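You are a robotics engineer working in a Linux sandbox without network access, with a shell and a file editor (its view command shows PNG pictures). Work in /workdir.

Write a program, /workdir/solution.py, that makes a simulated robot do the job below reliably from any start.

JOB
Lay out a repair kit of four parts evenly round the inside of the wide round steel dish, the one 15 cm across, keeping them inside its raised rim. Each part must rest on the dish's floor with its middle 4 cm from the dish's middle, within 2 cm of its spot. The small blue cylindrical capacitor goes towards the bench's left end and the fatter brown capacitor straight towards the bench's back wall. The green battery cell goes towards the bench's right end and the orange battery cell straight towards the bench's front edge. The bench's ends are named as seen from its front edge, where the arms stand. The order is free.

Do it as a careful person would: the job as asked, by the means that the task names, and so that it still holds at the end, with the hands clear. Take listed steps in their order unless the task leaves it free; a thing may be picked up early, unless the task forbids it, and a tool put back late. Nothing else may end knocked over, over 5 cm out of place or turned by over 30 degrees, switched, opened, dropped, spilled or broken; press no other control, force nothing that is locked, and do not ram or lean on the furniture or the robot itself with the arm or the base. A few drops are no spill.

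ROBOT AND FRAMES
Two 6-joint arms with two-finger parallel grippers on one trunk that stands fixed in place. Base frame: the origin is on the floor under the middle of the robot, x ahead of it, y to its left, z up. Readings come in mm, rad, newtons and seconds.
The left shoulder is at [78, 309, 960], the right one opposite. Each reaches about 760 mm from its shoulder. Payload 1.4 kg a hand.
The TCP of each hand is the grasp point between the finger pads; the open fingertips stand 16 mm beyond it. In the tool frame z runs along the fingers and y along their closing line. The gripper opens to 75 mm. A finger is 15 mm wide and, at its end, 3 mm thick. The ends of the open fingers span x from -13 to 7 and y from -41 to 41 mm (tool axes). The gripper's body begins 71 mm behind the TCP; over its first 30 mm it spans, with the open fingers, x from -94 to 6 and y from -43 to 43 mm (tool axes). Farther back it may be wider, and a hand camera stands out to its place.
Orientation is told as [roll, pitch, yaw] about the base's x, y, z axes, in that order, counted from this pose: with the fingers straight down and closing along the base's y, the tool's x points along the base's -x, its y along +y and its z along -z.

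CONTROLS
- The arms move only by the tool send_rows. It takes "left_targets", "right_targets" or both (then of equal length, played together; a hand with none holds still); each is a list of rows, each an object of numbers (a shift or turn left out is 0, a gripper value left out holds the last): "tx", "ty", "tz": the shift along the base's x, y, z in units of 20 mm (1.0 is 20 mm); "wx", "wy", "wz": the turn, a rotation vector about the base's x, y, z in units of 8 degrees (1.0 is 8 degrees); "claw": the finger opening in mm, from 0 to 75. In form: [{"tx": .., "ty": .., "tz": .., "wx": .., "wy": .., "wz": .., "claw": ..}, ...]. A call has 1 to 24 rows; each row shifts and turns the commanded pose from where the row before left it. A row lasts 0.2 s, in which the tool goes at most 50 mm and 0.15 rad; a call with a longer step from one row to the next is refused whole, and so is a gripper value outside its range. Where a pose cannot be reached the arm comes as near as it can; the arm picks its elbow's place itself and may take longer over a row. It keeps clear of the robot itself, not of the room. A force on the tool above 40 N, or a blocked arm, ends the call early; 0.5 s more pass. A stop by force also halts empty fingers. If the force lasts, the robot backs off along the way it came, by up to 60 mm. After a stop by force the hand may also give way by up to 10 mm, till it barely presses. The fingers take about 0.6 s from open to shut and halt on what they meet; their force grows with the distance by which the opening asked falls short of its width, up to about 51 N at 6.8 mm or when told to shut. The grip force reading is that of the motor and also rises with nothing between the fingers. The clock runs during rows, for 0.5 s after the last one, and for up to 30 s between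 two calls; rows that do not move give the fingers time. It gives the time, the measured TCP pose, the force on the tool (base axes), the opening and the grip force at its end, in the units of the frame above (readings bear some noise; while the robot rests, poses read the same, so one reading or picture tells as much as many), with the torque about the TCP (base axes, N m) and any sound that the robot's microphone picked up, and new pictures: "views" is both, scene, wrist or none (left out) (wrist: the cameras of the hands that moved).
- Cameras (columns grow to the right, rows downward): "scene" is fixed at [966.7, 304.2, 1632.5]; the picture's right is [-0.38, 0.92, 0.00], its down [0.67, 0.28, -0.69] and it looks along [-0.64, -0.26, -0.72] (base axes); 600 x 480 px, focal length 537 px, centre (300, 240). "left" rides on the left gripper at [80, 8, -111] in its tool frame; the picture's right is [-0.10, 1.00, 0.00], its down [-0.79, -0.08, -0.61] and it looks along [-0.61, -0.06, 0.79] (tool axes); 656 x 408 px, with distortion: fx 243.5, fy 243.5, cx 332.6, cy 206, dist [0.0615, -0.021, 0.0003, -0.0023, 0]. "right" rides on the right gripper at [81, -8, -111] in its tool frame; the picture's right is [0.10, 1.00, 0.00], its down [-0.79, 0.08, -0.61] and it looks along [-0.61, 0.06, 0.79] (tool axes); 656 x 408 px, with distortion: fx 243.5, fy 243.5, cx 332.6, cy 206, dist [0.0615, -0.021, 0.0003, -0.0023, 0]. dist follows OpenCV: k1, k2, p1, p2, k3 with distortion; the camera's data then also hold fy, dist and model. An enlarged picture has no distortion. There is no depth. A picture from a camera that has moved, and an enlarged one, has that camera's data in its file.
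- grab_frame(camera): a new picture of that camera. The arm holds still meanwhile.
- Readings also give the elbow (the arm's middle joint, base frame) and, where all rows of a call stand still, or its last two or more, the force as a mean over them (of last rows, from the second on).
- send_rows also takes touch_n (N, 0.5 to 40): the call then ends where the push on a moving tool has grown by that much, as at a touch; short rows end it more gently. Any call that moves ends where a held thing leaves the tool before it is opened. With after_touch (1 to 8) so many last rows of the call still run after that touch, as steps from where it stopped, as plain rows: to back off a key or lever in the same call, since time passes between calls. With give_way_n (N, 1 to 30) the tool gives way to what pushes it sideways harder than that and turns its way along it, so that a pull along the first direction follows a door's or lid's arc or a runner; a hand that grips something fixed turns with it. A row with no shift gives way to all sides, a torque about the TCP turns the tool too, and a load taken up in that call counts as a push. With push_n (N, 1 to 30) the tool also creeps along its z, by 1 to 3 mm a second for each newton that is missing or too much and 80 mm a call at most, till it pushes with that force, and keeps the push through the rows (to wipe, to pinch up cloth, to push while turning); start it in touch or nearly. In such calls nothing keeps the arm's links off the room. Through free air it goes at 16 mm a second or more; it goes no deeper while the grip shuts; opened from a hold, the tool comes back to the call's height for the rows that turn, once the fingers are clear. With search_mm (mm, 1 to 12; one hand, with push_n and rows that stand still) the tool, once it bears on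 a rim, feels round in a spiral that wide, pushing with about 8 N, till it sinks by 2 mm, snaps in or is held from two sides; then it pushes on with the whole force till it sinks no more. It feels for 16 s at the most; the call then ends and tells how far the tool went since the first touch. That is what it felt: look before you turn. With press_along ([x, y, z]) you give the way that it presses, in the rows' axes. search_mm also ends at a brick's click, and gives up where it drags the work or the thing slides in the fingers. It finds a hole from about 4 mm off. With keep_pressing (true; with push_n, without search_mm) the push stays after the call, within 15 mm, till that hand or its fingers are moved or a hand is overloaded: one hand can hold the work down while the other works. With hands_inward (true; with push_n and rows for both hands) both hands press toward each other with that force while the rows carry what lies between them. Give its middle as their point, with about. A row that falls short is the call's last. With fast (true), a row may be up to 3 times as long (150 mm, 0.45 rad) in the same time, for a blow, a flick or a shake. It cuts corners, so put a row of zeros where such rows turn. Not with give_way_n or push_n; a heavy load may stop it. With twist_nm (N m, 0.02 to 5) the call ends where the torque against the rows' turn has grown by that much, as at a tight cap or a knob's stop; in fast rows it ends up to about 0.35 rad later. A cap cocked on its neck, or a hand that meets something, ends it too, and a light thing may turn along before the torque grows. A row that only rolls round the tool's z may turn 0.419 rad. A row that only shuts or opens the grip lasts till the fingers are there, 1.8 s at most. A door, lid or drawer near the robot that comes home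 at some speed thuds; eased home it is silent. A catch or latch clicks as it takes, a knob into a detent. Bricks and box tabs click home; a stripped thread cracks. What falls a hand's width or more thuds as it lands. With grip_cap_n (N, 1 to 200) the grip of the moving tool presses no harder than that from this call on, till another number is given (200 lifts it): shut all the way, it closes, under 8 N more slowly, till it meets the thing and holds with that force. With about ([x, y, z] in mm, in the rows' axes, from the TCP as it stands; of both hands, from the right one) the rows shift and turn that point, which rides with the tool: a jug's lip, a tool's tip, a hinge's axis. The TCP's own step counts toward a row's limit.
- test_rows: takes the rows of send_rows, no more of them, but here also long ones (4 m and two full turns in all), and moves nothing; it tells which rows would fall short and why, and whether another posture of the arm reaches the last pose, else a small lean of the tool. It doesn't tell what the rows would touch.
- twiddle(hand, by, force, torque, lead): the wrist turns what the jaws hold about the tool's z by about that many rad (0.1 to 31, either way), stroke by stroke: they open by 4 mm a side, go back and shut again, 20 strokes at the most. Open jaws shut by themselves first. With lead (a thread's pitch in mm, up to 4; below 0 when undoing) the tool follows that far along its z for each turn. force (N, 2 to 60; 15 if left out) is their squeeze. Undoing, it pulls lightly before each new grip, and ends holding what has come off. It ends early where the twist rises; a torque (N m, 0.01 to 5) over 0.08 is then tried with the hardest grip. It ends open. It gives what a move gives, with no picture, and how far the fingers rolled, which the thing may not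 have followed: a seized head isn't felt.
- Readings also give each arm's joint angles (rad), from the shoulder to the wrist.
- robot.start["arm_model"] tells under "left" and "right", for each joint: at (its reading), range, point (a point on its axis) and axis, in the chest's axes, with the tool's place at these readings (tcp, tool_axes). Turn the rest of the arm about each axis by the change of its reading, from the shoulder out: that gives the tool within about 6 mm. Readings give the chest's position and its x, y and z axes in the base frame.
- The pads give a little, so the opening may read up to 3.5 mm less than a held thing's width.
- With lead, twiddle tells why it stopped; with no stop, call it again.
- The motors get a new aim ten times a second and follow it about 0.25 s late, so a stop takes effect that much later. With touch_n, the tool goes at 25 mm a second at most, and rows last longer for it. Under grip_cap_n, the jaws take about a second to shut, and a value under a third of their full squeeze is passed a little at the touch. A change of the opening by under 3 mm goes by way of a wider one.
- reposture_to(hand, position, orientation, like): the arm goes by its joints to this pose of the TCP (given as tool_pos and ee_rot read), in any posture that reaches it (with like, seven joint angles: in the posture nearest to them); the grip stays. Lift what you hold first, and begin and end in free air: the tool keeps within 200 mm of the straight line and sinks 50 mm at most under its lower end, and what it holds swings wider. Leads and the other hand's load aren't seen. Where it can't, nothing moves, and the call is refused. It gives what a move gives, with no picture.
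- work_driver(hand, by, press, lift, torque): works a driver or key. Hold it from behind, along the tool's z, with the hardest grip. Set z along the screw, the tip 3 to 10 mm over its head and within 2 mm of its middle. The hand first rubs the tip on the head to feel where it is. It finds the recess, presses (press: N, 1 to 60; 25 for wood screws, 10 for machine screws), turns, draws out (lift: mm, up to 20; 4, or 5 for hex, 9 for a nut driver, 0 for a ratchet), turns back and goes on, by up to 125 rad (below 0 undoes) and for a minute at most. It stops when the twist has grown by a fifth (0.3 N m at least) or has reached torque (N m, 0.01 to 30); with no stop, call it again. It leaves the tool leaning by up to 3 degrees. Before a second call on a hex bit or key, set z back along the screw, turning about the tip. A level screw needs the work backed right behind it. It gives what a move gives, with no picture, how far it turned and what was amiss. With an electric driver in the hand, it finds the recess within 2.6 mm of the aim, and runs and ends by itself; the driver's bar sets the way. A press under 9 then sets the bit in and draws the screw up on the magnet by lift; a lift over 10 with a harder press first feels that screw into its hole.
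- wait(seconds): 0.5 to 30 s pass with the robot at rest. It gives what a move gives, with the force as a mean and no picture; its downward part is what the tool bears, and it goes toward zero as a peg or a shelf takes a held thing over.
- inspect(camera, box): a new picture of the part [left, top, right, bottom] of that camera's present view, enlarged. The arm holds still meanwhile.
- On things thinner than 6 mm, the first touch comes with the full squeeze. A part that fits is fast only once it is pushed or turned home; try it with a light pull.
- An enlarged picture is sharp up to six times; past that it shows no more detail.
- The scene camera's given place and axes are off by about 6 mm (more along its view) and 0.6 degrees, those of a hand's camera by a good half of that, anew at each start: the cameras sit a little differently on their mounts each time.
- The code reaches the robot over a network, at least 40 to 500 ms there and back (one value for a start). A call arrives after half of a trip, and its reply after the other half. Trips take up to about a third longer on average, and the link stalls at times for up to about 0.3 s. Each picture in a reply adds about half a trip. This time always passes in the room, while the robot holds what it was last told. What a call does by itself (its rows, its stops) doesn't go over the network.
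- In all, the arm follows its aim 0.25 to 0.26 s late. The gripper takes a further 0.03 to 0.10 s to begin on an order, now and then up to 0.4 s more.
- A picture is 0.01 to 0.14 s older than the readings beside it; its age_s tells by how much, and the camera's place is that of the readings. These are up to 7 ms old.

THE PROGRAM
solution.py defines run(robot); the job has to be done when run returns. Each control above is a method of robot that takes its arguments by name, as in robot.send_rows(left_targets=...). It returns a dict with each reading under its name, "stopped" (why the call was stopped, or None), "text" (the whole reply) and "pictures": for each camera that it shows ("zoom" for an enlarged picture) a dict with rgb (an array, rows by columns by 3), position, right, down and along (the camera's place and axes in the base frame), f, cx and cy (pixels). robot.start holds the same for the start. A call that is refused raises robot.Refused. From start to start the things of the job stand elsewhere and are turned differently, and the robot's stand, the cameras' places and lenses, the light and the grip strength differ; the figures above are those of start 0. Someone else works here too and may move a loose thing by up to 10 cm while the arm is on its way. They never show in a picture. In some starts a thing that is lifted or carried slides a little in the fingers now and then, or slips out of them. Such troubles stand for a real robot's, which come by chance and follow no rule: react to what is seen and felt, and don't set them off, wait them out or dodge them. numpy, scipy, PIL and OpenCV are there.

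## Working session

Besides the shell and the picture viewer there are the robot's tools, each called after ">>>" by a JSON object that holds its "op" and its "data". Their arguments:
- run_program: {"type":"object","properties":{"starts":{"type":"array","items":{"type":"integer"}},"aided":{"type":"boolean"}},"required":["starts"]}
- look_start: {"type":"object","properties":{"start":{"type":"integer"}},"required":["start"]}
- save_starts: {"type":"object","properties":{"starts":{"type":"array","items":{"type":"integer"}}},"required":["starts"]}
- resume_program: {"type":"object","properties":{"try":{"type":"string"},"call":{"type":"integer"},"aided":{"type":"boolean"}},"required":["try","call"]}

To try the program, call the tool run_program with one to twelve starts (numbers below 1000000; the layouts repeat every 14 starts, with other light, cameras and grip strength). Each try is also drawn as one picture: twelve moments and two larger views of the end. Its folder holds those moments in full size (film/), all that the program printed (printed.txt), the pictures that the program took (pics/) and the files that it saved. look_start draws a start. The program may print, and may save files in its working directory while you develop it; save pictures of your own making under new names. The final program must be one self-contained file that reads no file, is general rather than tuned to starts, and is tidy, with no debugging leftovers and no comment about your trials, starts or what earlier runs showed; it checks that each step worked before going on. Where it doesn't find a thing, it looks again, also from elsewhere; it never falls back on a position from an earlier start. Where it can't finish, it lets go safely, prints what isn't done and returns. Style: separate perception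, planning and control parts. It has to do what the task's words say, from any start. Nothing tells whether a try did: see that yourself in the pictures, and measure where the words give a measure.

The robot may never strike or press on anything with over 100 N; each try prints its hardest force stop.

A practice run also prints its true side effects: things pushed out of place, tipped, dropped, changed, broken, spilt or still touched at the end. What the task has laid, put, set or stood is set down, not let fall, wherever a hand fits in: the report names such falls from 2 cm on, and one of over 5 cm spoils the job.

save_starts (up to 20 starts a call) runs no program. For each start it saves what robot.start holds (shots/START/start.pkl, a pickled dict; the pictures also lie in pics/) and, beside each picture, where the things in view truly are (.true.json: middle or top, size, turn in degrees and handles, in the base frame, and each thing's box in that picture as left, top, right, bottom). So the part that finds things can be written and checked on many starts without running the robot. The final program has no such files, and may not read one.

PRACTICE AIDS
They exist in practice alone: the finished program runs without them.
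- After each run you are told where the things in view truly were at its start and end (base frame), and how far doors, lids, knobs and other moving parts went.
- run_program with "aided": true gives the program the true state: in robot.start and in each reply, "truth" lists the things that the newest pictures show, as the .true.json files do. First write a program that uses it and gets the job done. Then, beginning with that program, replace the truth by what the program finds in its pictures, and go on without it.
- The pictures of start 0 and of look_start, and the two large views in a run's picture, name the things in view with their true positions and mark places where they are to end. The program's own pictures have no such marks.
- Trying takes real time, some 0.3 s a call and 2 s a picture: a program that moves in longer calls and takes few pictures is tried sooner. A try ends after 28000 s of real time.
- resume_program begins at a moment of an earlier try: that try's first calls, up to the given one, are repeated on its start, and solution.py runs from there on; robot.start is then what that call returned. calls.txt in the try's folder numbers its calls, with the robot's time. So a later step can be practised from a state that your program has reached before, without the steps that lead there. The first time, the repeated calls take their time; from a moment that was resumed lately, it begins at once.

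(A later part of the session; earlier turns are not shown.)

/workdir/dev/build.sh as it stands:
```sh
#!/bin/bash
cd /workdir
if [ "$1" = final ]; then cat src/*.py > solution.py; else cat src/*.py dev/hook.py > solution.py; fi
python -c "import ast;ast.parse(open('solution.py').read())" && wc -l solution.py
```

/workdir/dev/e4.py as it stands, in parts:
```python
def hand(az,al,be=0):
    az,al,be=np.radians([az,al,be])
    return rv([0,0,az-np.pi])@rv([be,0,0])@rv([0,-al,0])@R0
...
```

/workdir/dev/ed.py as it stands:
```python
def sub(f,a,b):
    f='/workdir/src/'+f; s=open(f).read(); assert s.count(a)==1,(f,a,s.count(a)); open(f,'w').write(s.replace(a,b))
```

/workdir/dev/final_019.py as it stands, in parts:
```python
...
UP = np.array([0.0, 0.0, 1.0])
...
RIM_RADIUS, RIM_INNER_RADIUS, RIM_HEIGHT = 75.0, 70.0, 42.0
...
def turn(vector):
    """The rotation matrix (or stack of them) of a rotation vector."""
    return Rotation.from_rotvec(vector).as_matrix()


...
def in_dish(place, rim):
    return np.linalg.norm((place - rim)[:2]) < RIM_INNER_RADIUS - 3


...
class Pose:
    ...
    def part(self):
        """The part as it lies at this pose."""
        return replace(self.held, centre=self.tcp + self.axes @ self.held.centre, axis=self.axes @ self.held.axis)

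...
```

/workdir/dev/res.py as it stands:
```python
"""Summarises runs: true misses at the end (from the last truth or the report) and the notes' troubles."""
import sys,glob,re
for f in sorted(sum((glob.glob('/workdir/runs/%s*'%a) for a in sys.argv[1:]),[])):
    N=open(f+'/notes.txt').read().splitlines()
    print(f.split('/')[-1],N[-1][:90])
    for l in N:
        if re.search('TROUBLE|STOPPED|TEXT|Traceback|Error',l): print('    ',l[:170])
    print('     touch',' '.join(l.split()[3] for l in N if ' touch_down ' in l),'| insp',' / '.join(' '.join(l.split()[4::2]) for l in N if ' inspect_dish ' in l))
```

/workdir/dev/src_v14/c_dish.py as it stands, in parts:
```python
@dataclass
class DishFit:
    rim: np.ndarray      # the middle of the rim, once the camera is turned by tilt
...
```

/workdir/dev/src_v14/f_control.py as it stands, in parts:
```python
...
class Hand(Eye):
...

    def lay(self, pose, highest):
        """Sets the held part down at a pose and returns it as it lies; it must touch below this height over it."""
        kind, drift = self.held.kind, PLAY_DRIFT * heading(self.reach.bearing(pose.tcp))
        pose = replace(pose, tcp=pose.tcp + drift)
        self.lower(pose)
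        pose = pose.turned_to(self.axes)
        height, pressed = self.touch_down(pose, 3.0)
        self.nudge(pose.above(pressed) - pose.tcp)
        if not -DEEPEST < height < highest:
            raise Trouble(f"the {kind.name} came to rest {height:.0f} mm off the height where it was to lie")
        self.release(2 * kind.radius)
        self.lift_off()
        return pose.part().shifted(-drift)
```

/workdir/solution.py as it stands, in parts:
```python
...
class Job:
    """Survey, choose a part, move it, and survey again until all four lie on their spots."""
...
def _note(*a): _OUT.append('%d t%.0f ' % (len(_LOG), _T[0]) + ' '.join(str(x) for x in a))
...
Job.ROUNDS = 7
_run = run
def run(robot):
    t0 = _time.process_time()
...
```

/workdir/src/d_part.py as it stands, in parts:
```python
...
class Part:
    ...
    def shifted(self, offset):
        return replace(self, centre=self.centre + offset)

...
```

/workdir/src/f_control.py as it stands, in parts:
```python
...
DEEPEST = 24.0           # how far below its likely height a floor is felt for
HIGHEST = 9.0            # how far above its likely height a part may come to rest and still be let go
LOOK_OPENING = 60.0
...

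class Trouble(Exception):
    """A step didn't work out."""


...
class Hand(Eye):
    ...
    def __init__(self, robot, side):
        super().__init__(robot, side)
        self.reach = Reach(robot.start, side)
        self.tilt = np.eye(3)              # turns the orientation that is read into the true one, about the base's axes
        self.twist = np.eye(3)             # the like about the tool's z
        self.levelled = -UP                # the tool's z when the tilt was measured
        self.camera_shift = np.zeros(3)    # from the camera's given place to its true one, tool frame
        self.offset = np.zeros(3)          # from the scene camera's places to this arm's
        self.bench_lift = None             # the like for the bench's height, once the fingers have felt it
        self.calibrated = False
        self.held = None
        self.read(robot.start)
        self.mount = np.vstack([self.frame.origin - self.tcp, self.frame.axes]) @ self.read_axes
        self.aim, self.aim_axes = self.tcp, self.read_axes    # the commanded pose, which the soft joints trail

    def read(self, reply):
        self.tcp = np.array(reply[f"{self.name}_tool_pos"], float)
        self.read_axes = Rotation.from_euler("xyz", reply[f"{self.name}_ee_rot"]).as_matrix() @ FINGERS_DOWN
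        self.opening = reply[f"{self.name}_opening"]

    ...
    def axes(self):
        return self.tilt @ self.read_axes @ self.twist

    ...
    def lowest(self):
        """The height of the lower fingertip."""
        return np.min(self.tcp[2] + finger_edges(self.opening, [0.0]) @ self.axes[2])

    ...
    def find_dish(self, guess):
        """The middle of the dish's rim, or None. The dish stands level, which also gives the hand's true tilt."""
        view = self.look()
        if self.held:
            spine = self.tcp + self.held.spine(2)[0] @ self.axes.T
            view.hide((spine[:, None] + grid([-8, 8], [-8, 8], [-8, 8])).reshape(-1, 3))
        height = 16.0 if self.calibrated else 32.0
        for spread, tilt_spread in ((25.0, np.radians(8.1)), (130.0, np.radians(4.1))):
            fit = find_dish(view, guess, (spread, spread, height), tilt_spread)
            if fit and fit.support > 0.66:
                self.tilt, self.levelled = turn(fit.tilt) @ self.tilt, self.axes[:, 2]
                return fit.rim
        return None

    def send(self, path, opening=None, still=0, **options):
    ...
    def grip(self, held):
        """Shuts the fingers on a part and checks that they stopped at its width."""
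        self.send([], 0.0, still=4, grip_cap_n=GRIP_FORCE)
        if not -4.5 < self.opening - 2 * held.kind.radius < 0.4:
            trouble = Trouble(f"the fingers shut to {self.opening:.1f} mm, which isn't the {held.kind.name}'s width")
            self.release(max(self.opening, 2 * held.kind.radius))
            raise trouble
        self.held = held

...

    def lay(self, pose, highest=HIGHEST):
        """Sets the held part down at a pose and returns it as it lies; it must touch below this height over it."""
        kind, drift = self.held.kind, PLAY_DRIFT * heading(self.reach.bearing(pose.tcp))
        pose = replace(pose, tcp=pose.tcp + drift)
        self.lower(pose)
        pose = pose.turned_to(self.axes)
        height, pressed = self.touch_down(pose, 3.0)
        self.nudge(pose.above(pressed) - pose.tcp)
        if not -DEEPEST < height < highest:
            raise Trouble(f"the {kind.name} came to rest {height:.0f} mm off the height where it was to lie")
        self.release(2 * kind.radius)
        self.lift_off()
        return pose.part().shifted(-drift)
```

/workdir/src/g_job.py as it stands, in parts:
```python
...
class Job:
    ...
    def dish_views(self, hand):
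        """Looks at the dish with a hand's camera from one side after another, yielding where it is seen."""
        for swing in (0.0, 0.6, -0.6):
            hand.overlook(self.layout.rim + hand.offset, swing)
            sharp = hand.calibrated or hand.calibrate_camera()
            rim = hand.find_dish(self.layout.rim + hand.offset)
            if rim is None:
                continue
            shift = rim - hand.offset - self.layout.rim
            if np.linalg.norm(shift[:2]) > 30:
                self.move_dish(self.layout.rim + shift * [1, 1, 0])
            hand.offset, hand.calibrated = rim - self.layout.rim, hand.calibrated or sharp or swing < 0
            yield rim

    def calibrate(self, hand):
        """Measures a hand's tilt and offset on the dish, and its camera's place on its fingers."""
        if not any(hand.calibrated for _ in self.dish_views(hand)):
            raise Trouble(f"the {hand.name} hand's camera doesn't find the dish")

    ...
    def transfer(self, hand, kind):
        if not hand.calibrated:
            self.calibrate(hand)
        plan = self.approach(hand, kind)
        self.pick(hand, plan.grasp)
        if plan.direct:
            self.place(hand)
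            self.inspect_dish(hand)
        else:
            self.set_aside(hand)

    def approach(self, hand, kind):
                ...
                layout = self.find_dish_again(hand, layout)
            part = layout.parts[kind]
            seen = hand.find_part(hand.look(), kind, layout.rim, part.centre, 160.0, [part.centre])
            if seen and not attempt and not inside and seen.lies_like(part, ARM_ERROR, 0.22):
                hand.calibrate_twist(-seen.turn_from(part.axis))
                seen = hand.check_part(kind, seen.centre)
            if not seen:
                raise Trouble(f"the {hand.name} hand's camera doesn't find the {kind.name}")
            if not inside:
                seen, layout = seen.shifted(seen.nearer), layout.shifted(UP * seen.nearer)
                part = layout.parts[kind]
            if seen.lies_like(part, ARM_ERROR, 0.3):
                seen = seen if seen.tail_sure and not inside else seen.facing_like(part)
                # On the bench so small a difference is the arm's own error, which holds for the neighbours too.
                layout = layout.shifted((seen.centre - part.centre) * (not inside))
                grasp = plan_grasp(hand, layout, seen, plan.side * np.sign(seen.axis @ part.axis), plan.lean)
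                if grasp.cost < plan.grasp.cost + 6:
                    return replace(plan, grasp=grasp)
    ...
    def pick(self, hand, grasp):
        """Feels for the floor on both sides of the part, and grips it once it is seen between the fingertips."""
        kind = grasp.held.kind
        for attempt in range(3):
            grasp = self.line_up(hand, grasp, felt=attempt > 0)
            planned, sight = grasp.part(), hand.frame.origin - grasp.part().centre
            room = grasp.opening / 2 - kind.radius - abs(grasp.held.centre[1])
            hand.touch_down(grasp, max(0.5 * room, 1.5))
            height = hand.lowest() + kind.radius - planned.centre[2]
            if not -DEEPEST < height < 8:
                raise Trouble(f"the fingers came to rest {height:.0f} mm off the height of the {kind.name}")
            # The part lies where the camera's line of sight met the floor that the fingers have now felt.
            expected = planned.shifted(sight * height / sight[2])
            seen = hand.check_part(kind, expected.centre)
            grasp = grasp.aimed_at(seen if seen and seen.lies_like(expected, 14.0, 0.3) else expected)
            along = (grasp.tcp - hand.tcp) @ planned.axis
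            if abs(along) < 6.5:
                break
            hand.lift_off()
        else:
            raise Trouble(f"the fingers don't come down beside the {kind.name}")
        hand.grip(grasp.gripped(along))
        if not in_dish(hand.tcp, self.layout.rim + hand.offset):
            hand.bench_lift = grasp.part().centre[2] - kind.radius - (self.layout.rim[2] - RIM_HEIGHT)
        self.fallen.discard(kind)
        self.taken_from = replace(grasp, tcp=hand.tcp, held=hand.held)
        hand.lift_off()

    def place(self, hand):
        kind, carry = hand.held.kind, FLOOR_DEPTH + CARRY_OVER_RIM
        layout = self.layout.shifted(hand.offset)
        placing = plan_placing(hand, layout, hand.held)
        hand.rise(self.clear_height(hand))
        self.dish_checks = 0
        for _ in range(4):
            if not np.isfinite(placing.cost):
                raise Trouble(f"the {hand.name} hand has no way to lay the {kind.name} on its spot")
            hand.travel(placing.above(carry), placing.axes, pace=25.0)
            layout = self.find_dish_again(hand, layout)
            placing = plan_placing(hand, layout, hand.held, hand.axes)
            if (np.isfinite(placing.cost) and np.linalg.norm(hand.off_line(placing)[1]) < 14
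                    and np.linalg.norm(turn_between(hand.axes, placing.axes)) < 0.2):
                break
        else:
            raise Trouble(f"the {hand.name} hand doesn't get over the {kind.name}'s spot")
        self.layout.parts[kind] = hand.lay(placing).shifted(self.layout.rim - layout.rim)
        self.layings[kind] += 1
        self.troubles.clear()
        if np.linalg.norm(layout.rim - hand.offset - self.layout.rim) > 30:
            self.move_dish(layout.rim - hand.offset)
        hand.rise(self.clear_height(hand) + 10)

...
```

```bash
cd /workdir && python - <<'E'
import sys; sys.path.insert(0,'dev')
from ed import sub
# wider, best-of dish search
sub('f_control.py',"""        height = 16.0 if self.calibrated else 32.0
        for spread, tilt_spread in ((25.0, np.radians(8.1)), (130.0, np.radians(4.1))):
            fit = find_dish(view, guess, (spread, spread, height), tilt_spread)
            if fit and fit.support > 0.66:
                self.tilt, self.levelled = turn(fit.tilt) @ self.tilt, self.axes[:, 2]
                return fit.rim
        return None
""","""        best = None
        for aside, height, degrees in DISH_SEARCHES if self.calibrated else DISH_SEARCHES[1:]:
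            fit = find_dish(view, guess, (aside, aside, height), np.radians(degrees))
            if fit and fit.support > (best.support + 0.04 if best else FAIR_SUPPORT):
                best = fit
            if best and best.support > SURE_SUPPORT:
                break
        if not best:
            return None
        self.tilt, self.levelled = turn(best.tilt) @ self.tilt, self.axes[:, 2]
        return best.rim
""")
sub('f_control.py',"""

class Trouble(Exception):""","""
# Ever wider searches for the dish with a hand's camera: how far aside, up or down, and tilted in degrees.
DISH_SEARCHES = ((25.0, 16.0, 8.1), (45.0, 56.0, 8.1), (130.0, 32.0, 4.1))
DISH_MOVED = 40.0        # a dish that a hand sees farther than this from its known place has been moved


class Trouble(Exception):""")
sub('c_dish.py',"""@dataclass
class DishFit:""","""FAIR_SUPPORT, SURE_SUPPORT = 0.66, 0.76    # between the two, a fit may have taken the floor's ring for the rim


@dataclass
class DishFit:""")
sub('g_job.py',"fit.support > 0.66","fit.support > FAIR_SUPPORT")
sub('g_job.py',"if np.linalg.norm(shift[:2]) > 30:","if np.linalg.norm(shift[:2]) > DISH_MOVED:")
sub('g_job.py',"if np.linalg.norm(layout.rim - hand.offset - self.layout.rim) > 30:","if np.linalg.norm(layout.rim - hand.offset - self.layout.rim) > DISH_MOVED:")
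# measuring a hand anew
sub('f_control.py',"""        self.tilt = np.eye(3)              # turns the orientation that is read into the true one, about the base's axes
        self.twist = np.eye(3)             # the like about the tool's z
        self.levelled = -UP                # the tool's z when the tilt was measured
        self.camera_shift = np.zeros(3)    # from the camera's given place to its true one, tool frame
        self.offset = np.zeros(3)          # from the scene camera's places to this arm's
        self.bench_lift = None             # the like for the bench's height, once the fingers have felt it
        self.calibrated = False
        self.held = None
""","""        self.forget_calibration()
        self.bench_lift = None    # from the scene camera's height of the bench to this arm's, once it has been felt
        self.held = None
""")
sub('f_control.py',"""    def read(self, reply):""","""    def forget_calibration(self):
        self.tilt = np.eye(3)              # turns the orientation that is read into the true one, about the base's axes
        self.twist = np.eye(3)             # the like about the tool's z
        self.levelled = -UP                # the tool's z when the tilt was measured
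        self.camera_shift = np.zeros(3)    # from the camera's given place to its true one, tool frame
        self.offset = np.zeros(3)          # from the scene camera's places to this arm's
        self.calibrated = False

    def read(self, reply):""")
sub('g_job.py','''        """Looks at the dish with a hand's camera from one side after another, yielding where it is seen."""
        for swing in (0.0, 0.6, -0.6):
''','''        """Looks at the dish with a hand's camera from one side after another, yielding where it is seen.

        After each setback it begins from another side.
        """
        swings = np.roll([0.0, 0.6, -0.6], len(self.troubles))
        for swing in swings:
''')
sub('g_job.py',"hand.calibrated or sharp or swing < 0","sharp or swing == swings[-1]")
sub('g_job.py','''and its camera's place on its fingers."""
''','''and its camera's place on its fingers."""
        hand.forget_calibration()
''')
sub('g_job.py',"""        if not hand.calibrated:
            self.calibrate(hand)""","""        if self.troubles or not hand.calibrated:
            self.calibrate(hand)""")
# the felt height is kept whatever comes of the pick
sub('g_job.py',"""            height = hand.lowest() + kind.radius - planned.centre[2]
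""","""            if not in_dish(hand.tcp, self.layout.rim + hand.offset):
                hand.bench_lift = hand.lowest() - (self.layout.rim[2] - RIM_HEIGHT)
            height = hand.lowest() + kind.radius - planned.centre[2]
""")
sub('g_job.py',"""        if not in_dish(hand.tcp, self.layout.rim + hand.offset):
            hand.bench_lift = grasp.part().centre[2] - kind.radius - (self.layout.rim[2] - RIM_HEIGHT)
""","")
sub('g_job.py',"""            if not inside:
                seen, layout = seen.shifted""","""            if not inside and (hand.bench_lift is None or seen.nearer[2] > 0):
                seen, layout = seen.shifted""")
E
grep -n "def in_dish" -A4 src/*.py; dev/build.sh; awk 'length>120' src/*.py; diff dev/final_019.py <(cat src/*.py)
```

```text
src/d_part.py:84:def in_dish(place, rim):
src/d_part.py-85-    return np.linalg.norm((place - rim)[:2]) < RIM_INNER_RADIUS - 3
src/d_part.py-86-
src/d_part.py-87-
src/d_part.py-88-def lying_place(view, pixel, kind, rim):
1569 solution.py
211a212,214
> FAIR_SUPPORT, SURE_SUPPORT = 0.66, 0.76    # between the two, a fit may have taken the floor's ring for the rim
> 
> 
803a807,810
> # Ever wider searches for the dish with a hand's camera: how far aside, up or down, and tilted in degrees.
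> DISH_SEARCHES = ((25.0, 16.0, 8.1), (45.0, 56.0, 8.1), (130.0, 32.0, 4.1))
> DISH_MOVED = 40.0        # a dish that a hand sees farther than this from its known place has been moved
> 
866a874,881
>         self.forget_calibration()
>         self.bench_lift = None    # from the scene camera's height of the bench to this arm's, once it has been felt
>         self.held = None
>         self.read(robot.start)
>         self.mount = np.vstack([self.frame.origin - self.tcp, self.frame.axes]) @ self.read_axes
>         self.aim, self.aim_axes = self.tcp, self.read_axes    # the commanded pose, which the soft joints trail
> 
>     def forget_calibration(self):
872d886
<         self.bench_lift = None             # the like for the bench's height, once the fingers have felt it
874,877d887
<         self.held = None
<         self.read(robot.start)
<         self.mount = np.vstack([self.frame.origin - self.tcp, self.frame.axes]) @ self.read_axes
<         self.aim, self.aim_axes = self.tcp, self.read_axes    # the commanded pose, which the soft joints trail
948,954c958,968
<         height = 16.0 if self.calibrated else 32.0
<         for spread, tilt_spread in ((25.0, np.radians(8.1)), (130.0, np.radians(4.1))):
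<             fit = find_dish(view, guess, (spread, spread, height), tilt_spread)
<             if fit and fit.support > 0.66:
<                 self.tilt, self.levelled = turn(fit.tilt) @ self.tilt, self.axes[:, 2]
<                 return fit.rim
<         return None
---
>         best = None
>         for aside, height, degrees in DISH_SEARCHES if self.calibrated else DISH_SEARCHES[1:]:
>             fit = find_dish(view, guess, (aside, aside, height), np.radians(degrees))
>             if fit and fit.support > (best.support + 0.04 if best else FAIR_SUPPORT):
>                 best = fit
>             if best and best.support > SURE_SUPPORT:
>                 break
>         if not best:
>             return None
>         self.tilt, self.levelled = turn(best.tilt) @ self.tilt, self.axes[:, 2]
>         return best.rim
1203c1217
<             if fit and fit.support > 0.66:
---
>             if fit and fit.support > FAIR_SUPPORT:
1258,1259c1272,1277
<         """Looks at the dish with a hand's camera from one side after another, yielding where it is seen."""
<         for swing in (0.0, 0.6, -0.6):
---
>         """Looks at the dish with a hand's camera from one side after another, yielding where it is seen.
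> 
>         After each setback it begins from another side.
>         """
>         swings = np.roll([0.0, 0.6, -0.6], len(self.troubles))
>         for swing in swings:
1266c1284
<             if np.linalg.norm(shift[:2]) > 30:
---
>             if np.linalg.norm(shift[:2]) > DISH_MOVED:
1268c1286
<             hand.offset, hand.calibrated = rim - self.layout.rim, hand.calibrated or sharp or swing < 0
---
>             hand.offset, hand.calibrated = rim - self.layout.rim, sharp or swing == swings[-1]
1272a1291
>         hand.forget_calibration()
1323c1342
<         if not hand.calibrated:
---
>         if self.troubles or not hand.calibrated:
1354c1373
<             if not inside:
---
>             if not inside and (hand.bench_lift is None or seen.nearer[2] > 0):
1401a1421,1422
>             if not in_dish(hand.tcp, self.layout.rim + hand.offset):
>                 hand.bench_lift = hand.lowest() - (self.layout.rim[2] - RIM_HEIGHT)
1416,1417d1436
<         if not in_dish(hand.tcp, self.layout.rim + hand.offset):
<             hand.bench_lift = grasp.part().centre[2] - kind.radius - (self.layout.rim[2] - RIM_HEIGHT)
1442c1461
<         if np.linalg.norm(layout.rim - hand.offset - self.layout.rim) > 30:
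---
>         if np.linalg.norm(layout.rim - hand.offset - self.layout.rim) > DISH_MOVED:
```

```bash
cd /workdir && dev/build.sh && python - <<'E'
s=open('/workdir/solution.py').read()
s=s.replace("_run = run\n","""_cal, _spoilt = Job.calibrate, set()
def _bad(j, hand):
    _cal(j, hand)
    if hand.name not in _spoilt:
        _spoilt.add(hand.name)
        if hand.name == 'right':
            hand.offset = hand.offset + [16, 16, 25]; hand.tilt = turn(np.radians([7.9, -10, 0])) @ hand.tilt
        else:
            hand.offset = hand.offset + [0, 0, 42]
        _note('SPOILT', hand.name)
Job.calibrate = _bad
_run = run
"""); open('/workdir/solution.py','w').write(s)
E
```

```text
1569 solution.py
```

>>> {"op": "run_program", "data": {"starts": [132284,171,177,164], "aided": true}}

```text
start 132284: the program ran to its end; ended at 543 s after 352 calls; force stops 0; side effects: none; picture: runs/022_start132284/film.png
truly, at the start (base frame, mm): capacitor middle [466.0, 269.0, 856.0], turned -90.0 degrees; steel parts dish middle [508.0, 83.0, 871.0], turned -90.0 degrees; capacitor middle [591.0, 317.0, 858.0], turned -90.0 degrees; battery cell middle [455.0, -265.0, 857.0], turned -90.0 degrees; battery cell middle [583.0, -256.0, 857.0], turned -90.0 degrees; windowed chip middle [653.0, 528.0, 859.0], turned -92.0 degrees; spare memory chip middle [652.0, 585.0, 858.0], turned -95.0 degrees
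truly, at the end (base frame, mm): capacitor middle [504.0, 122.0, 870.0], turned 179.0 degrees; steel parts dish middle [508.0, 83.0, 871.0], turned -90.0 degrees; capacitor middle [542.0, 85.0, 872.0], turned 99.0 degrees; battery cell middle [513.0, 38.0, 871.0], turned 175.0 degrees; battery cell middle [467.0, 80.0, 871.0], turned -108.0 degrees; red test probe middle [634.0, -316.0, 856.0], turned -90.0 degrees
truly, parts that move: colour trimmer turns from 0 (shut) to 240 (open) degrees: 40 at the start, 40 to 40 on the way, 40 at the end; test key slides from 0 (shut) to 2 (open) mm: -0 at the start, -0 to -0 on the way, -0 at the end; tester socket lever turns from 0 (shut) to 85 (open) degrees: 0 at the start, 0 to 0 on the way, 0 at the end
Setback: the left hand's camera doesn't find the blue capacitor.
Setback: the fingers came to rest -26 mm off the height of the green cell.
All four parts lie on their spots.
calls 352 time 541.9 cpu 126

start 171: the program ran to its end; ended at 517 s after 333 calls; force stops 0; side effects: none; picture: runs/022_start171/film.png
truly, at the start (base frame, mm): capacitor middle [407.0, 216.0, 856.0], turned -90.0 degrees; steel parts dish middle [423.0, 85.0, 871.0], turned -90.0 degrees; capacitor middle [439.0, 278.0, 858.0], turned -90.0 degrees; battery cell middle [478.0, -306.0, 857.0], turned -90.0 degrees; battery cell middle [531.0, -289.0, 857.0], turned -90.0 degrees; blue wiping cloth middle [424.0, 778.0, 851.0]; windowed chip middle [603.0, 478.0, 859.0], turned -92.0 degrees; spare memory chip middle [602.0, 535.0, 858.0], turned -95.0 degrees; chip tray middle [622.0, 500.0, 854.0], turned -90.0 degrees; tester socket lever middle [635.0, 389.0, 901.0], turned to 0.0 degrees (shut 0.0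, open 85.0); windowed chip middle [641.0, 478.0, 859.0], turned -87.0 degrees; spare memory chip middle [642.0, 535.0, 858.0], turned -86.0 degrees; flux brush middle [592.0, 700.0, 860.0], turned -86.0 degrees; test key middle [642.0, 330.0, 878.0], slid to -0.0 (shut 0.0, open 2.0)
truly, at the end (base frame, mm): capacitor middle [423.0, 124.0, 870.0], turned 179.0 degrees; steel parts dish middle [423.0, 85.0, 871.0], turned -90.0 degrees; capacitor middle [462.0, 83.0, 872.0], turned 78.0 degrees; battery cell middle [422.0, 45.0, 871.0], turned 170.0 degrees; battery cell middle [383.0, 82.0, 871.0], turned -91.0 degrees; red test probe middle [584.0, -366.0, 856.0], turned -90.0 degrees; red banana plug middle [616.0, -345.0, 855.0], turned 63.0 degrees
truly, parts that move: tester socket lever turns from 0 (shut) to 85 (open) degrees: 0 at the start, 0 to 0 on the way, 0 at the end; test key slides from 0 (shut) to 2 (open) mm: -0 at the start, -0 to -0 on the way, -0 at the end; colour trimmer turns from 0 (shut) to 240 (open) degrees: 40 at the start, 40 to 40 on the way, 40 at the end
Setback: the left hand's camera doesn't find the blue capacitor.
Setback: the fingers came to rest -26 mm off the height of the green cell.
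All four parts lie on their spots.
calls 333 time 515.7 cpu 131

start 177: the program ran to its end; ended at 928 s after 520 calls; force stops 0; side effects: none; picture: runs/022_start177/film.png
truly, at the start (base frame, mm): capacitor middle [555.0, 286.0, 856.0], turned -90.0 degrees; steel parts dish middle [555.0, 69.0, 871.0], turned -90.0 degrees; capacitor middle [615.0, 393.0, 858.0], turned -90.0 degrees; battery cell middle [554.0, -290.0, 857.0], turned -90.0 degrees; battery cell middle [581.0, -276.0, 857.0], turned -90.0 degrees; blue wiping cloth middle [524.0, 778.0, 851.0]
truly, at the end (base frame, mm): capacitor middle [553.0, 111.0, 870.0], turned 8.0 degrees; steel parts dish middle [555.0, 69.0, 871.0], turned -90.0 degrees; capacitor middle [593.0, 70.0, 872.0], turned 111.0 degrees; battery cell middle [555.0, 30.0, 871.0], turned -11.0 degrees; battery cell middle [516.0, 75.0, 871.0], turned 79.0 degrees
truly, parts that move: test key slides from 0 (shut) to 2 (open) mm: -0 at the start, -0 to -0 on the way, -0 at the end; tester socket lever turns from 0 (shut) to 85 (open) degrees: 0 at the start, 0 to 0 on the way, 0 at the end; colour trimmer turns from 0 (shut) to 240 (open) degrees: 40 at the start, 40 to 40 on the way, 40 at the end; eraser timer dial turns from 0 (shut) to 270 (open) degrees: 0 at the start, 0 to 0 on the way, 0 at the end
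Setback: the fingers came to rest -27 mm off the height of the blue capacitor.
Setback: the fingers came to rest -26 mm off the height of the green cell.
All four parts lie on their spots.
calls 520 time 926.0 cpu 175

start 164: the program ran to its end; ended at 777 s after 435 calls; force stops 0; side effects: none; picture: runs/022_start164/film.png
truly, at the start (base frame, mm): capacitor middle [484.0, 230.0, 856.0], turned -90.0 degrees; steel parts dish middle [564.0, 29.0, 871.0], turned -90.0 degrees; capacitor middle [557.0, 205.0, 858.0], turned -90.0 degrees; battery cell middle [391.0, -283.0, 857.0], turned -90.0 degrees; battery cell middle [476.0, -265.0, 857.0], turned -90.0 degrees; blue wiping cloth middle [474.0, 778.0, 851.0]; windowed chip middle [653.0, 478.0, 859.0], turned -92.0 degrees; spare memory chip middle [652.0, 535.0, 858.0], turned -95.0 degrees; chip tray middle [672.0, 500.0, 854.0], turned -90.0 degrees; tester socket lever middle [685.0, 389.0, 901.0], turned to 0.0 degrees (shut 0.0, open 85.0)
truly, at the end (base frame, mm): capacitor middle [551.0, 138.0, 870.0], turned 12.0 degrees; steel parts dish middle [550.0, 97.0, 871.0], turned -87.0 degrees; capacitor middle [591.0, 95.0, 872.0], turned -69.0 degrees; battery cell middle [550.0, 58.0, 871.0], turned 170.0 degrees; battery cell middle [508.0, 98.0, 871.0], turned 99.0 degrees; red test probe middle [634.0, -366.0, 856.0], turned -90.0 degrees
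truly, parts that move: tester socket lever turns from 0 (shut) to 85 (open) degrees: 0 at the start, 0 to 0 on the way, 0 at the end; test key slides from 0 (shut) to 2 (open) mm: -0 at the start, -0 to -0 on the way, -0 at the end; colour trimmer turns from 0 (shut) to 240 (open) degrees: 40 at the start, 40 to 40 on the way, 40 at the end
Setback: the fingers came to rest -27 mm off the height of the blue capacitor.
All four parts lie on their spots.
calls 435 time 774.5 cpu 139
```

```bash
cd /workdir && python dev/res.py 022; for r in 177 164; do echo == $r; grep -E "approach|TROUBLE|SPOILT|inspect_dish|find_camera|release|find_dish" runs/022_start$r/notes.txt | grep -v -E "tilt\[ ?-?0\. +-?0\. +-?0\.\]" | cut -c1-140; done
```

```text
022_start132284 352 t542 survey  blu 2 bro 4 gre 8 ora 3
     19 t38 TROUBLE the left hand's camera doesn't find the blue capacitor
     190 t294 TROUBLE the fingers came to rest -26 mm off the height of the green cell
     touch -0.22 -0.84 -2.04 -0.11 -25.56 -0.56 7.91 7.30 0.80 2.06 | insp 155 2 309 356 / 2 5 309 356 / 2 5 6 356 / 1 5 6 0 / 2 4 8 3
022_start164 435 t774 survey  blu 1 bro 4 gre 2 ora 2
     42 t78 TROUBLE the fingers came to rest -27 mm off the height of the blue capacitor
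     touch -26.59 0.06 -1.20 -1.30 2.22 -15.75 0.60 -0.02 1.40 2.37 -3.03 1.32 1.13 -1.03 | insp 116 4 381 367 / 3 4 381 367 / 2 4 2 367 / 1 4 2 2 / 1 4 2 2
022_start171 333 t516 survey  blu 3 bro 5 gre 0 ora 3
     19 t40 TROUBLE the left hand's camera doesn't find the blue capacitor
     189 t295 TROUBLE the fingers came to rest -26 mm off the height of the green cell
     touch -0.04 0.66 0.95 -0.27 -23.90 5.02 0.70 -1.21 0.91 | insp 95 4 356 404 / 3 4 357 403 / 3 4 356 2 / 3 5 1 2 / 3 5 0 3
022_start177 520 t926 survey  blu 5 bro 2 gre 2 ora 5
     45 t83 TROUBLE the fingers came to rest -27 mm off the height of the blue capacitor
     218 t393 TROUBLE the fingers came to rest -26 mm off the height of the green cell
     touch -25.64 -0.97 -1.05 -2.93 0.96 -24.32 3.62 0.83 1.57 -2.01 1.27 -0.08 -1.84 -1.86 -1.60 | insp 181 3 318 349 / 4 4 318 349 / 5 1 9 349 / 6 3 9 17 / 4 4 12 5 / 4 4 3 5 / 5 2 2 5
== 177
11 t30 find_camera_shift [-2.2  2.6 -8.6] 1.00 
14 t34 find_dish <dish [555.9  58.2 900. ] tilt[ 1.   2.3 -0. ] s0.89> 
14 t34 SPOILT left
25 t53 approach <side -1 lean 32 True <pose [551.8 342.1 904.8] [ 88. -12.  32.] o30 c1.4>> 
45 t83 TROUBLE the fingers came to rest -27 mm off the height of the blue capacitor
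59 t115 find_camera_shift [ 0.6  2.2 -8.8] 1.00 
62 t120 find_dish <dish [554.3  59.1 900.5] tilt[ 0.3  2.7 -0. ] s0.90> 
69 t134 approach <side 1 lean 37 True <pose [613.8 394.9 877.4] [-94.  12.  37.] o32 c2.2>> 
93 t177 find_dish <dish [552.2  60.  902.3] tilt[ 0.8  0.7 -0. ] s0.94> 
107 t198 release  | left [589.7  59.1 890.8] [110.  -8.  38.] o25.4
115 t211 find_dish <dish [553.8  59.2 900.8] tilt[-0.  -1.2 -0. ] s0.85> 
120 t215 inspect_dish  blu 181 bro 3 gre 318 ora 349
134 t245 approach <side -1 lean 26 True <pose [555.6 305.  874.2] [92. -6. 26.] o30 c0.4>> 
156 t284 find_dish <dish [552.4  60.3 899. ] tilt[ 0.2  0.8 -0. ] s0.84> 
167 t302 release  | left [533.5  99.  893. ] [-170.   -1.   25.] o22.1
173 t310 find_dish <dish [556.2  60.2 899.2] tilt[ 0.3 -2.  -0. ] s0.83> 
179 t314 inspect_dish  blu 4 bro 4 gre 318 ora 349
188 t341 find_camera_shift [ 5.   0.2 -0.4] 1.00 
191 t345 find_dish <dish [553.3  69.5 895. ] tilt[ 1.   1.2 -0. ] s0.89> 
191 t345 SPOILT right
197 t356 approach <side 1 lean 26 False <pose [ 564.4 -297.1  893.3] [-90.  18.  26.] o27 c5.8>> 
218 t393 TROUBLE the fingers came to rest -26 mm off the height of the green cell
231 t422 find_camera_shift [4.6 0.2 0.8] 1.00 
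234 t427 find_dish <dish [554.8  70.5 893.5] tilt[ 0.9  0.8 -0. ] s0.87> 
240 t437 approach <side -1 lean 37 True <pose [ 556.1 -290.1  865.7] [94. -6. 37.] o23 c4.9>> 
280 t506 find_dish <dish [557.8  72.6 892. ] tilt[-1.1 -1.1 -0. ] s0.84> 
293 t527 release  | right [552.   34.9 885.8] [-140.   13.   39.] o24.9
299 t535 find_dish <dish [556.4  66.4 895.1] tilt[ 1.2  0.8 -0. ] s0.90> 
306 t540 inspect_dish  blu 5 bro 1 gre 9 ora 349
317 t569 approach <side 1 lean 37 True <pose [ 578.3 -285.7  869.7] [-91.  12.  37.] o31 c1.4>> 
338 t609 find_dish <dish [557.9  72.9 891.3] tilt[-1.1 -1.1 -0. ] s0.85> 
354 t634 release  | right [519.2  69.1 884.9] [-150.   -9.   39.] o24.1
361 t644 find_dish <dish [554.9  67.7 894.2] tilt[ 1.2  1.6 -0. ] s0.87> 
369 t648 inspect_dish  blu 6 bro 3 gre 9 ora 17
376 t673 find_dish <dish [551.   58.6 896.2] tilt[-1.2  2.4 -0. ] s0.76> 
376 t673 find_dish <dish [550.9  58.7 896.2] tilt[-1.1  2.5 -0. ] s0.77> 
376 t673 find_dish <dish [551.   58.6 896.2] tilt[-1.2  2.4 -0. ] s0.76> 
380 t684 approach <side 1 lean 32 True <pose [521.2  58.5 885.5] [-148.    0.   32.] o31 c0.0>> 
402 t724 find_dish <dish [553.8  62.6 897.2] tilt[ 0.2 -0.9 -0. ] s0.91> 
418 t748 release  | left [513.5  70.8 886.4] [80. -5. 32.] o24.2
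424 t758 find_dish <dish [557.1  60.5 899.9] tilt[ 0.2 -1.9 -0. ] s0.85> 
432 t763 inspect_dish  blu 4 bro 4 gre 12 ora 5
439 t788 find_dish <dish [547.8  57.2 901.2] tilt[ 1.2  3.  -0. ] s0.88> 
443 t792 approach <side -1 lean 37 True <pose [546.8  20.6 892.6] [-139.   12.   37.] o31 c1.4>> 
466 t832 find_dish <dish [550.8  60.9 903. ] tilt[ 0.  -0.3 -0. ] s0.84> 
485 t861 release  | left [538.7  21.6 891.1] [169.   5.  39.] o24.2
495 t875 find_dish <dish [559.5  63.1 900.5] tilt[-0.3 -2.6 -0. ] s0.84> 
502 t880 inspect_dish  blu 4 bro 4 gre 3 ora 5
509 t905 find_dish <dish [554.7  60.4 900.3] tilt[-1.2  1.7 -0. ] s0.89> 
517 t910 inspect_dish  blu 5 bro 2 gre 2 ora 5
== 164
10 t28 find_camera_shift [-1.2 -3.2  2. ] 0.98 
13 t32 find_dish <dish [564.7  20.  896.6] tilt[ 2.2 -0.3 -0. ] s0.78> 
13 t32 SPOILT left
24 t50 approach <side -1 lean 32 True <pose [488.7 283.4 900.4] [89. -3. 32.] o30 c0.1>> 
42 t78 TROUBLE the fingers came to rest -27 mm off the height of the blue capacitor
48 t90 find_dish  
55 t112 find_camera_shift [-2.  -3.   3.2] 0.98 
58 t116 find_dish <dish [550.8  88.8 896.5] tilt[ 1.6  1.5 -0. ] s0.87> 
64 t126 approach <side -1 lean 32 True <pose [560.4 219.4 871.8] [89. -6. 32.] o32 c0.4>> 
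86 t163 find_dish <dish [550.4  91.3 898.2] tilt[ 0.1  0.8 -0. ] s0.90> 
100 t185 release  | left [587.4 106.8 889.5] [110.  -9.  33.] o25.5
107 t196 find_dish <dish [553.9  91.2 896.3] tilt[ 0.4 -2.5 -0. ] s0.78> 
112 t200 inspect_dish  blu 116 bro 4 gre 381 ora 367
125 t228 approach <side -1 lean 26 True <pose [489.7 243.3 870.4] [89.  0. 26.] o30 c0.0>> 
148 t269 find_dish <dish [549.8  92.4 893.4] tilt[ 0.   0.5 -0. ] s0.79> 
160 t288 release  | left [537.8 131.1 885.9] [-170.   -0.   26.] o22.0
166 t296 find_dish <dish [553.3  90.5 895.7] tilt[ 0.7 -0.2 -0. ] s0.80> 
172 t301 inspect_dish  blu 3 bro 4 gre 381 ora 367
180 t325 find_camera_shift [1.  1.  2.4] 0.98 
183 t329 find_dish <dish [549.8 105.1 889.7] tilt[-2.5  1.1 -0. ] s0.91> 
183 t329 SPOILT right
189 t340 approach <side 1 lean 26 False <pose [ 407.5 -290.8  885.1] [-90.  -3.  26.] o31 c0.4>> 
246 t436 release  | right [447.1 -42.9 870.6] [-180.   -0.   27.] o24.8
259 t461 approach <side 1 lean 32 True <pose [462.1 -54.9 869.3] [179.   0.  32.] o31 c0.0>> 
279 t500 find_dish <dish [553.1  94.3 894.9] tilt[-1.3  2.4 -0. ] s0.82> 
293 t521 release  | left [549.1  55.  887.3] [170.   1.  33.] o24.0
299 t530 find_dish <dish [555.6  92.7 896.4] tilt[ 0.2 -3.1 -0. ] s0.83> 
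306 t534 inspect_dish  blu 2 bro 4 gre 2 ora 367
317 t562 approach <side 1 lean 26 False <pose [ 490.6 -261.9  872.5] [-89.   3.  26.] o31 c0.3>> 
356 t633 release  | right [449.2 -44.1 870.3] [179.   1.  27.] o24.0
368 t656 approach <side 1 lean 26 True <pose [459.5 -56.1 871.6] [178.   6.  26.] o31 c0.4>> 
389 t697 find_dish <dish [550.8  91.2 895.8] tilt[-0.3  2.5 -0. ] s0.88> 
404 t720 release  | left [509.6  93.1 885.2] [100.   0.  26.] o24.4
410 t729 find_dish <dish [554.9  91.1 896.5] tilt[ 0.2 -2.2 -0. ] s0.83> 
417 t734 inspect_dish  blu 1 bro 4 gre 2 ora 2
424 t756 find_dish <dish [554.2  90.6 895.7] tilt[ 0.4  0.2 -0. ] s0.80> 
432 t761 inspect_dish  blu 1 bro 4 gre 2 ora 2
```

```bash
cd /workdir && cat > dev/an45.py <<'E'
import glob,re,numpy as np
lay=[];pick=[];grip=[]
for f in sorted(glob.glob('runs/01[4-8]_*/notes.txt')+glob.glob('runs/02[1-9]_*/notes.txt')):
    N=open(f).read().splitlines()
    for i,l in enumerate(N):
        if ' touch_down ' in l:
            (lay if ' release ' in N[i+1] or float(l.split(' o')[-1])<17 else pick).append((float(l.split()[3]),f.split('/')[1],l.split('|')[1][:70]))
        if ' grip ' in l: grip.append(float(l.split(' o')[-1]))
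for n,a in (('lay',lay),('pick',pick)):
    print(n,len(a),np.percentile([x[0] for x in a],[0,2,10,50,90,98,100]).round(1))
    for x in sorted(a)[-9:]+sorted(a)[:4]: print('   ',x)
g=np.array(grip)
print(np.histogram(g,np.arange(8,17,.5)))
E
python dev/an45.py
```

```text
lay 167 [-4.1 -2.3 -1.5 -0.1  2.5  5.9  7.9]
    (4.37, '015_start116', ' right [470.9  45.3 887.6] [180.   3.  34.] o13.3')
    (4.42, '018_start163', ' left [557.2  22.8 892.3] [180.   8.  32.] o13.4')
    (4.44, '017_start50017', ' left [545.4 101.1 888.3] [-180.   -0.   26.] o11.2')
    (5.07, '018_start166', ' right [461.6  92.5 906. ] [-120.   -4.   31.] o13.2')
    (5.45, '017_start420012', ' right [464.   94.4 905.6] [-110.   -0.   32.] o13.6')
    (6.15, '018_start166', ' right [506.   67.8 903.2] [170.  -9.  33.] o13.4')
    (6.68, '017_start420012', ' right [501.8  63.3 902.5] [160.  -9.  34.] o13.4')
    (6.96, '017_start50017', ' left [590.8  53.9 896.1] [110. -13.  32.] o14.5')
    (7.91, '022_start132284', ' right [495.4  61.2 905.5] [160.  -9.  33.] o13.4')
    (-4.13, '014_start110', ' right [501.3  64.1 900.7] [160.  -9.  33.] o13.0')
    (-3.8, '018_start152', ' right [467.1  99.9 902.8] [-120.    3.   38.] o13.6')
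    (-3.27, '018_start180', ' right [464.7 100.  902.3] [-101.    4.   33.] o13.6')
    (-2.28, '018_start194', ' right [465.1  96.3 903.1] [-120.   -3.   34.] o13.9')
pick 209 [-26.6 -22.6  -4.9  -0.2   3.6   7.3   9.5]
    (6.6, '017_start138', ' right [ 453.7 -259.8  870. ] [-95.  -2.  32.] o31.0')
    (6.84, '017_start50017', ' left [557.3 297.3 869.8] [92. -3. 26.] o29.1')
    (7.02, '021_start132284', ' right [ 584.8 -247.8  876.5] [-91.   9.  26.] o31.5')
    (7.03, '018_start180', ' right [ 583.6 -249.   874.9] [-92.   9.  33.] o31.1')
    (7.3, '022_start132284', ' right [ 582.4 -260.1  875.6] [-91.   9.  32.] o31.4')
    (7.48, '018_start152', ' right [ 583.1 -240.9  876.1] [-90.  10.  32.] o31.8')
    (7.85, '018_start194', ' right [ 582.8 -243.1  875.8] [-91.  10.  32.] o31.9')
    (7.98, '017_start420012', ' right [ 454.8 -257.9  868.9] [-94.  -3.  33.] o31.0')
    (9.52, '017_start138', ' right [ 453.2 -251.7  868.4] [-93.  -2.  33.] o30.8')
    (-26.59, '022_start164', ' left [490.8 289.7 873.8] [89. -4. 32.] o28.9')
    (-25.64, '022_start177', ' left [557.  356.9 879.2] [ 88. -13.  32.] o28.8')
    (-25.56, '022_start132284', ' right [ 462.4 -332.4  868.6] [-94.   4.  37.] o30.9')
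    (-24.32, '022_start177', ' right [ 562.4 -320.4  869.1] [-90.  18.  26.] o27.0')
(array([ 0,  0,  0,  0,  0,  6, 30,  3,  0,  0, 49, 40,  6, 20, 11,  2,  0]), array([ 8. ,  8.5,  9. ,  9.5, 10. , 10.5, 11. , 11.5, 12. , 12.5, 13. ,
       13.5, 14. , 14.5, 15. , 15.5, 16. , 16.5]))
```

```bash
cd /workdir && for f in runs/01[4-8]_*/notes.txt runs/02[1-9]_*/notes.txt; do echo -n "$(echo $f | cut -d/ -f2) "; grep -E " approach | grip |recognise_part <" $f | awk '/recognise_part/{k=substr($4,2)} / grip /{printf "%s:%s ",k,$NF}'; echo; done | awk '{printf "%-18s",$1; for(i=2;i<=NF;i++) printf " %s",$i; print ""}'; grep -B8 -A1 "shut to 15.9" runs/014_start107/notes.txt | cut -c1-150
```

```text
014_start100       blu:o11.5 bro:o15.7 gre:o13.3 ora:o13.5
014_start101       bro:o14.9 blu:o11.1 gre:o13.2 ora:o13.5
014_start102       blu:o11.2 bro:o14.8 gre:o13.4 ora:o13.9
014_start103       blu:o10.9 bro:o14.5 gre:o13.5 ora:o13.4
014_start104       blu:o11.1 bro:o15.3 gre:o13.3 ora:o13.5
014_start105       bro:o14.4 blu:o11.1 gre:o13.3 ora:o13.3
014_start106       blu:o11.1 bro:o14.4 gre:o13.6 ora:o13.5
014_start107       blu:o11.2 bro:o15.4 gre:o13.6 ora:o13.4
014_start108       blu:o11.3 bro:o14.6 gre:o13.3 ora:o13.4
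014_start109       blu:o11.0 bro:o14.4 gre:o13.2 ora:o13.2
014_start110       blu:o11.4 bro:o15.2 gre:o13.0 ora:o13.4
014_start111       blu:o11.1 bro:o14.3 gre:o13.2 ora:o13.7
015_start112       blu:o11.0 bro:o14.4 gre:o13.6 ora:o13.2
015_start113       blu:o10.9 bro:o14.5 gre:o13.4 ora:o13.9
015_start116       blu:o10.9 bro:o14.8 gre:o13.3 ora:o13.4
015_start119       bro:o14.6 blu:o11.0 gre:o13.4 ora:o13.7
015_start121       blu:o11.3 bro:o15.4 gre:o13.7 ora:o13.6
015_start122       blu:o11.1 bro:o14.8 gre:o13.6 ora:o13.3
015_start133       blu:o10.8 bro:o14.2 gre:o13.2 ora:o13.3
015_start135       blu:o10.9 bro:o14.8 gre:o13.8 ora:o13.4
015_start147       blu:o11.2 bro:o14.5 gre:o13.3 ora:o13.0
015_start149       blu:o11.1 bro:o15.4 gre:o13.8 ora:o13.8 gre:o13.1
017_start124       blu:o11.2 bro:o14.8 ora:o13.4 gre:o13.6
017_start138       blu:o11.1 bro:o14.6 ora:o13.6 gre:o13.2
017_start420012    blu:o11.3 bro:o15.1 ora:o13.7 gre:o13.4
017_start50017     blu:o11.2 bro:o15.4 gre:o13.7 ora:o13.4
018_start152       blu:o11.2 bro:o14.9 gre:o13.3 gre:o13.6 ora:o13.6
018_start158       blu:o11.1 bro:o14.6 gre:o13.2 ora:o13.6
018_start161       blu:o11.0 bro:o14.7 gre:o13.3 ora:o13.3
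018_start163       blu:o11.0 bro:o15.7 gre:o13.5 ora:o13.6 gre:o13.4 ora:o13.7
018_start166       blu:o10.9 bro:o15.4 gre:o13.4 ora:o13.2 gre:o13.3
018_start175       bro:o15.0 blu:o11.2 ora:o13.7 gre:o13.4
018_start180       blu:o11.1 bro:o14.7 gre:o13.2 ora:o13.6
018_start194       blu:o11.2 bro:o15.2 gre:o13.3 gre:o13.3 ora:o13.9
021_start132284    blu:o11.1 bro:o15.3 gre:o13.4 gre:o13.3 ora:o13.5
022_start132284    bro:o14.7 blu:o11.5 gre:o13.4 ora:o13.6
022_start164       bro:o14.7 blu:o11.1 gre:o13.6 gre:o13.3 ora:o13.6 ora:o13.6
022_start171       bro:o14.7 blu:o11.5 ora:o13.4 gre:o13.4
022_start177       bro:o14.8 blu:o11.3 gre:o13.5 ora:o13.7 ora:o13.5 gre:o13.6
80 t158 recognise_part <bro [623.6 415.  860.3] ax[-0.02, -1.0, -0.0] m1.67 1> 
80 t158 approach <side 1 lean 32 True <pose [616.7 398.7 880.2] [-91.  18.  32.] o32 c3.3>> 
81 t165 lower  | left [609.3 396.6 907.7] [-91.  18.  33.] o32.3
82 t165 recognise_part <bro [617.5 403.9 868.1] ax[-0.03, -1.0, -0.0] m1.75 1> 
92 t180 touch_down -2.15 7.80 | left [614.1 398.  877.9] [-91.  18.  33.] o32.3
93 t180 recognise_part <bro [618.2 407.5 863.6] ax[-0.05, -1.0, -0.0] m1.55 1> 
96 t188 TEXT left hand out of reach, approached as far as the arm can: row 1 (row 1: the arm can't take that pose from this posture; short by 0.0 mm a
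96 t188 release  | left [625.9 397.8 879.7] [-91.  21.  33.] o25.9
96 t188 TROUBLE the fingers shut to 15.9 mm, which isn't the brown capacitor's width
99 t192 lift_off  | left [611.  398.2 909.5] [-91.  20.  33.] o25.7
```

```bash
cd /workdir && python - <<'E'
import sys; sys.path.insert(0,'dev')
from ed import sub
sub('f_control.py',"- 2 * held.kind.radius < 0.4:","- 2 * held.kind.radius < 1.0:")
sub('f_control.py',"def lay(self, pose, highest=HIGHEST):","def lay(self, pose, highest):")
sub('g_job.py',"if not -DEEPEST < height < 8:","if not -DEEPEST < height < HIGHEST:")
sub('g_job.py',"        self.layout.parts[kind] = hand.lay(placing).shifted(self.layout.rim - layout.rim)\n",
"""        highest = HIGHEST + 2.0 * min(len(self.troubles), 3)    # setbacks cast doubt on the likely height itself
        self.layout.parts[kind] = hand.lay(placing, highest).shifted(self.layout.rim - layout.rim)
""")
sub('f_control.py',"# how far above its likely height a part may come to rest and still be let go","# how far above its likely height a floor may be met")
E
dev/build.sh; awk 'length>120' src/*.py; python -c "
import random; random.seed(11)
print([random.randrange(20,70000)*14+k for k in (12,12,12,12,12,2,2,9,10,6,8,4)])"
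```

```text
1570 solution.py
[830408, 854754, 829400, 932174, 348752, 339124, 939626, 873315, 341918, 172990, 819778, 557022]
```

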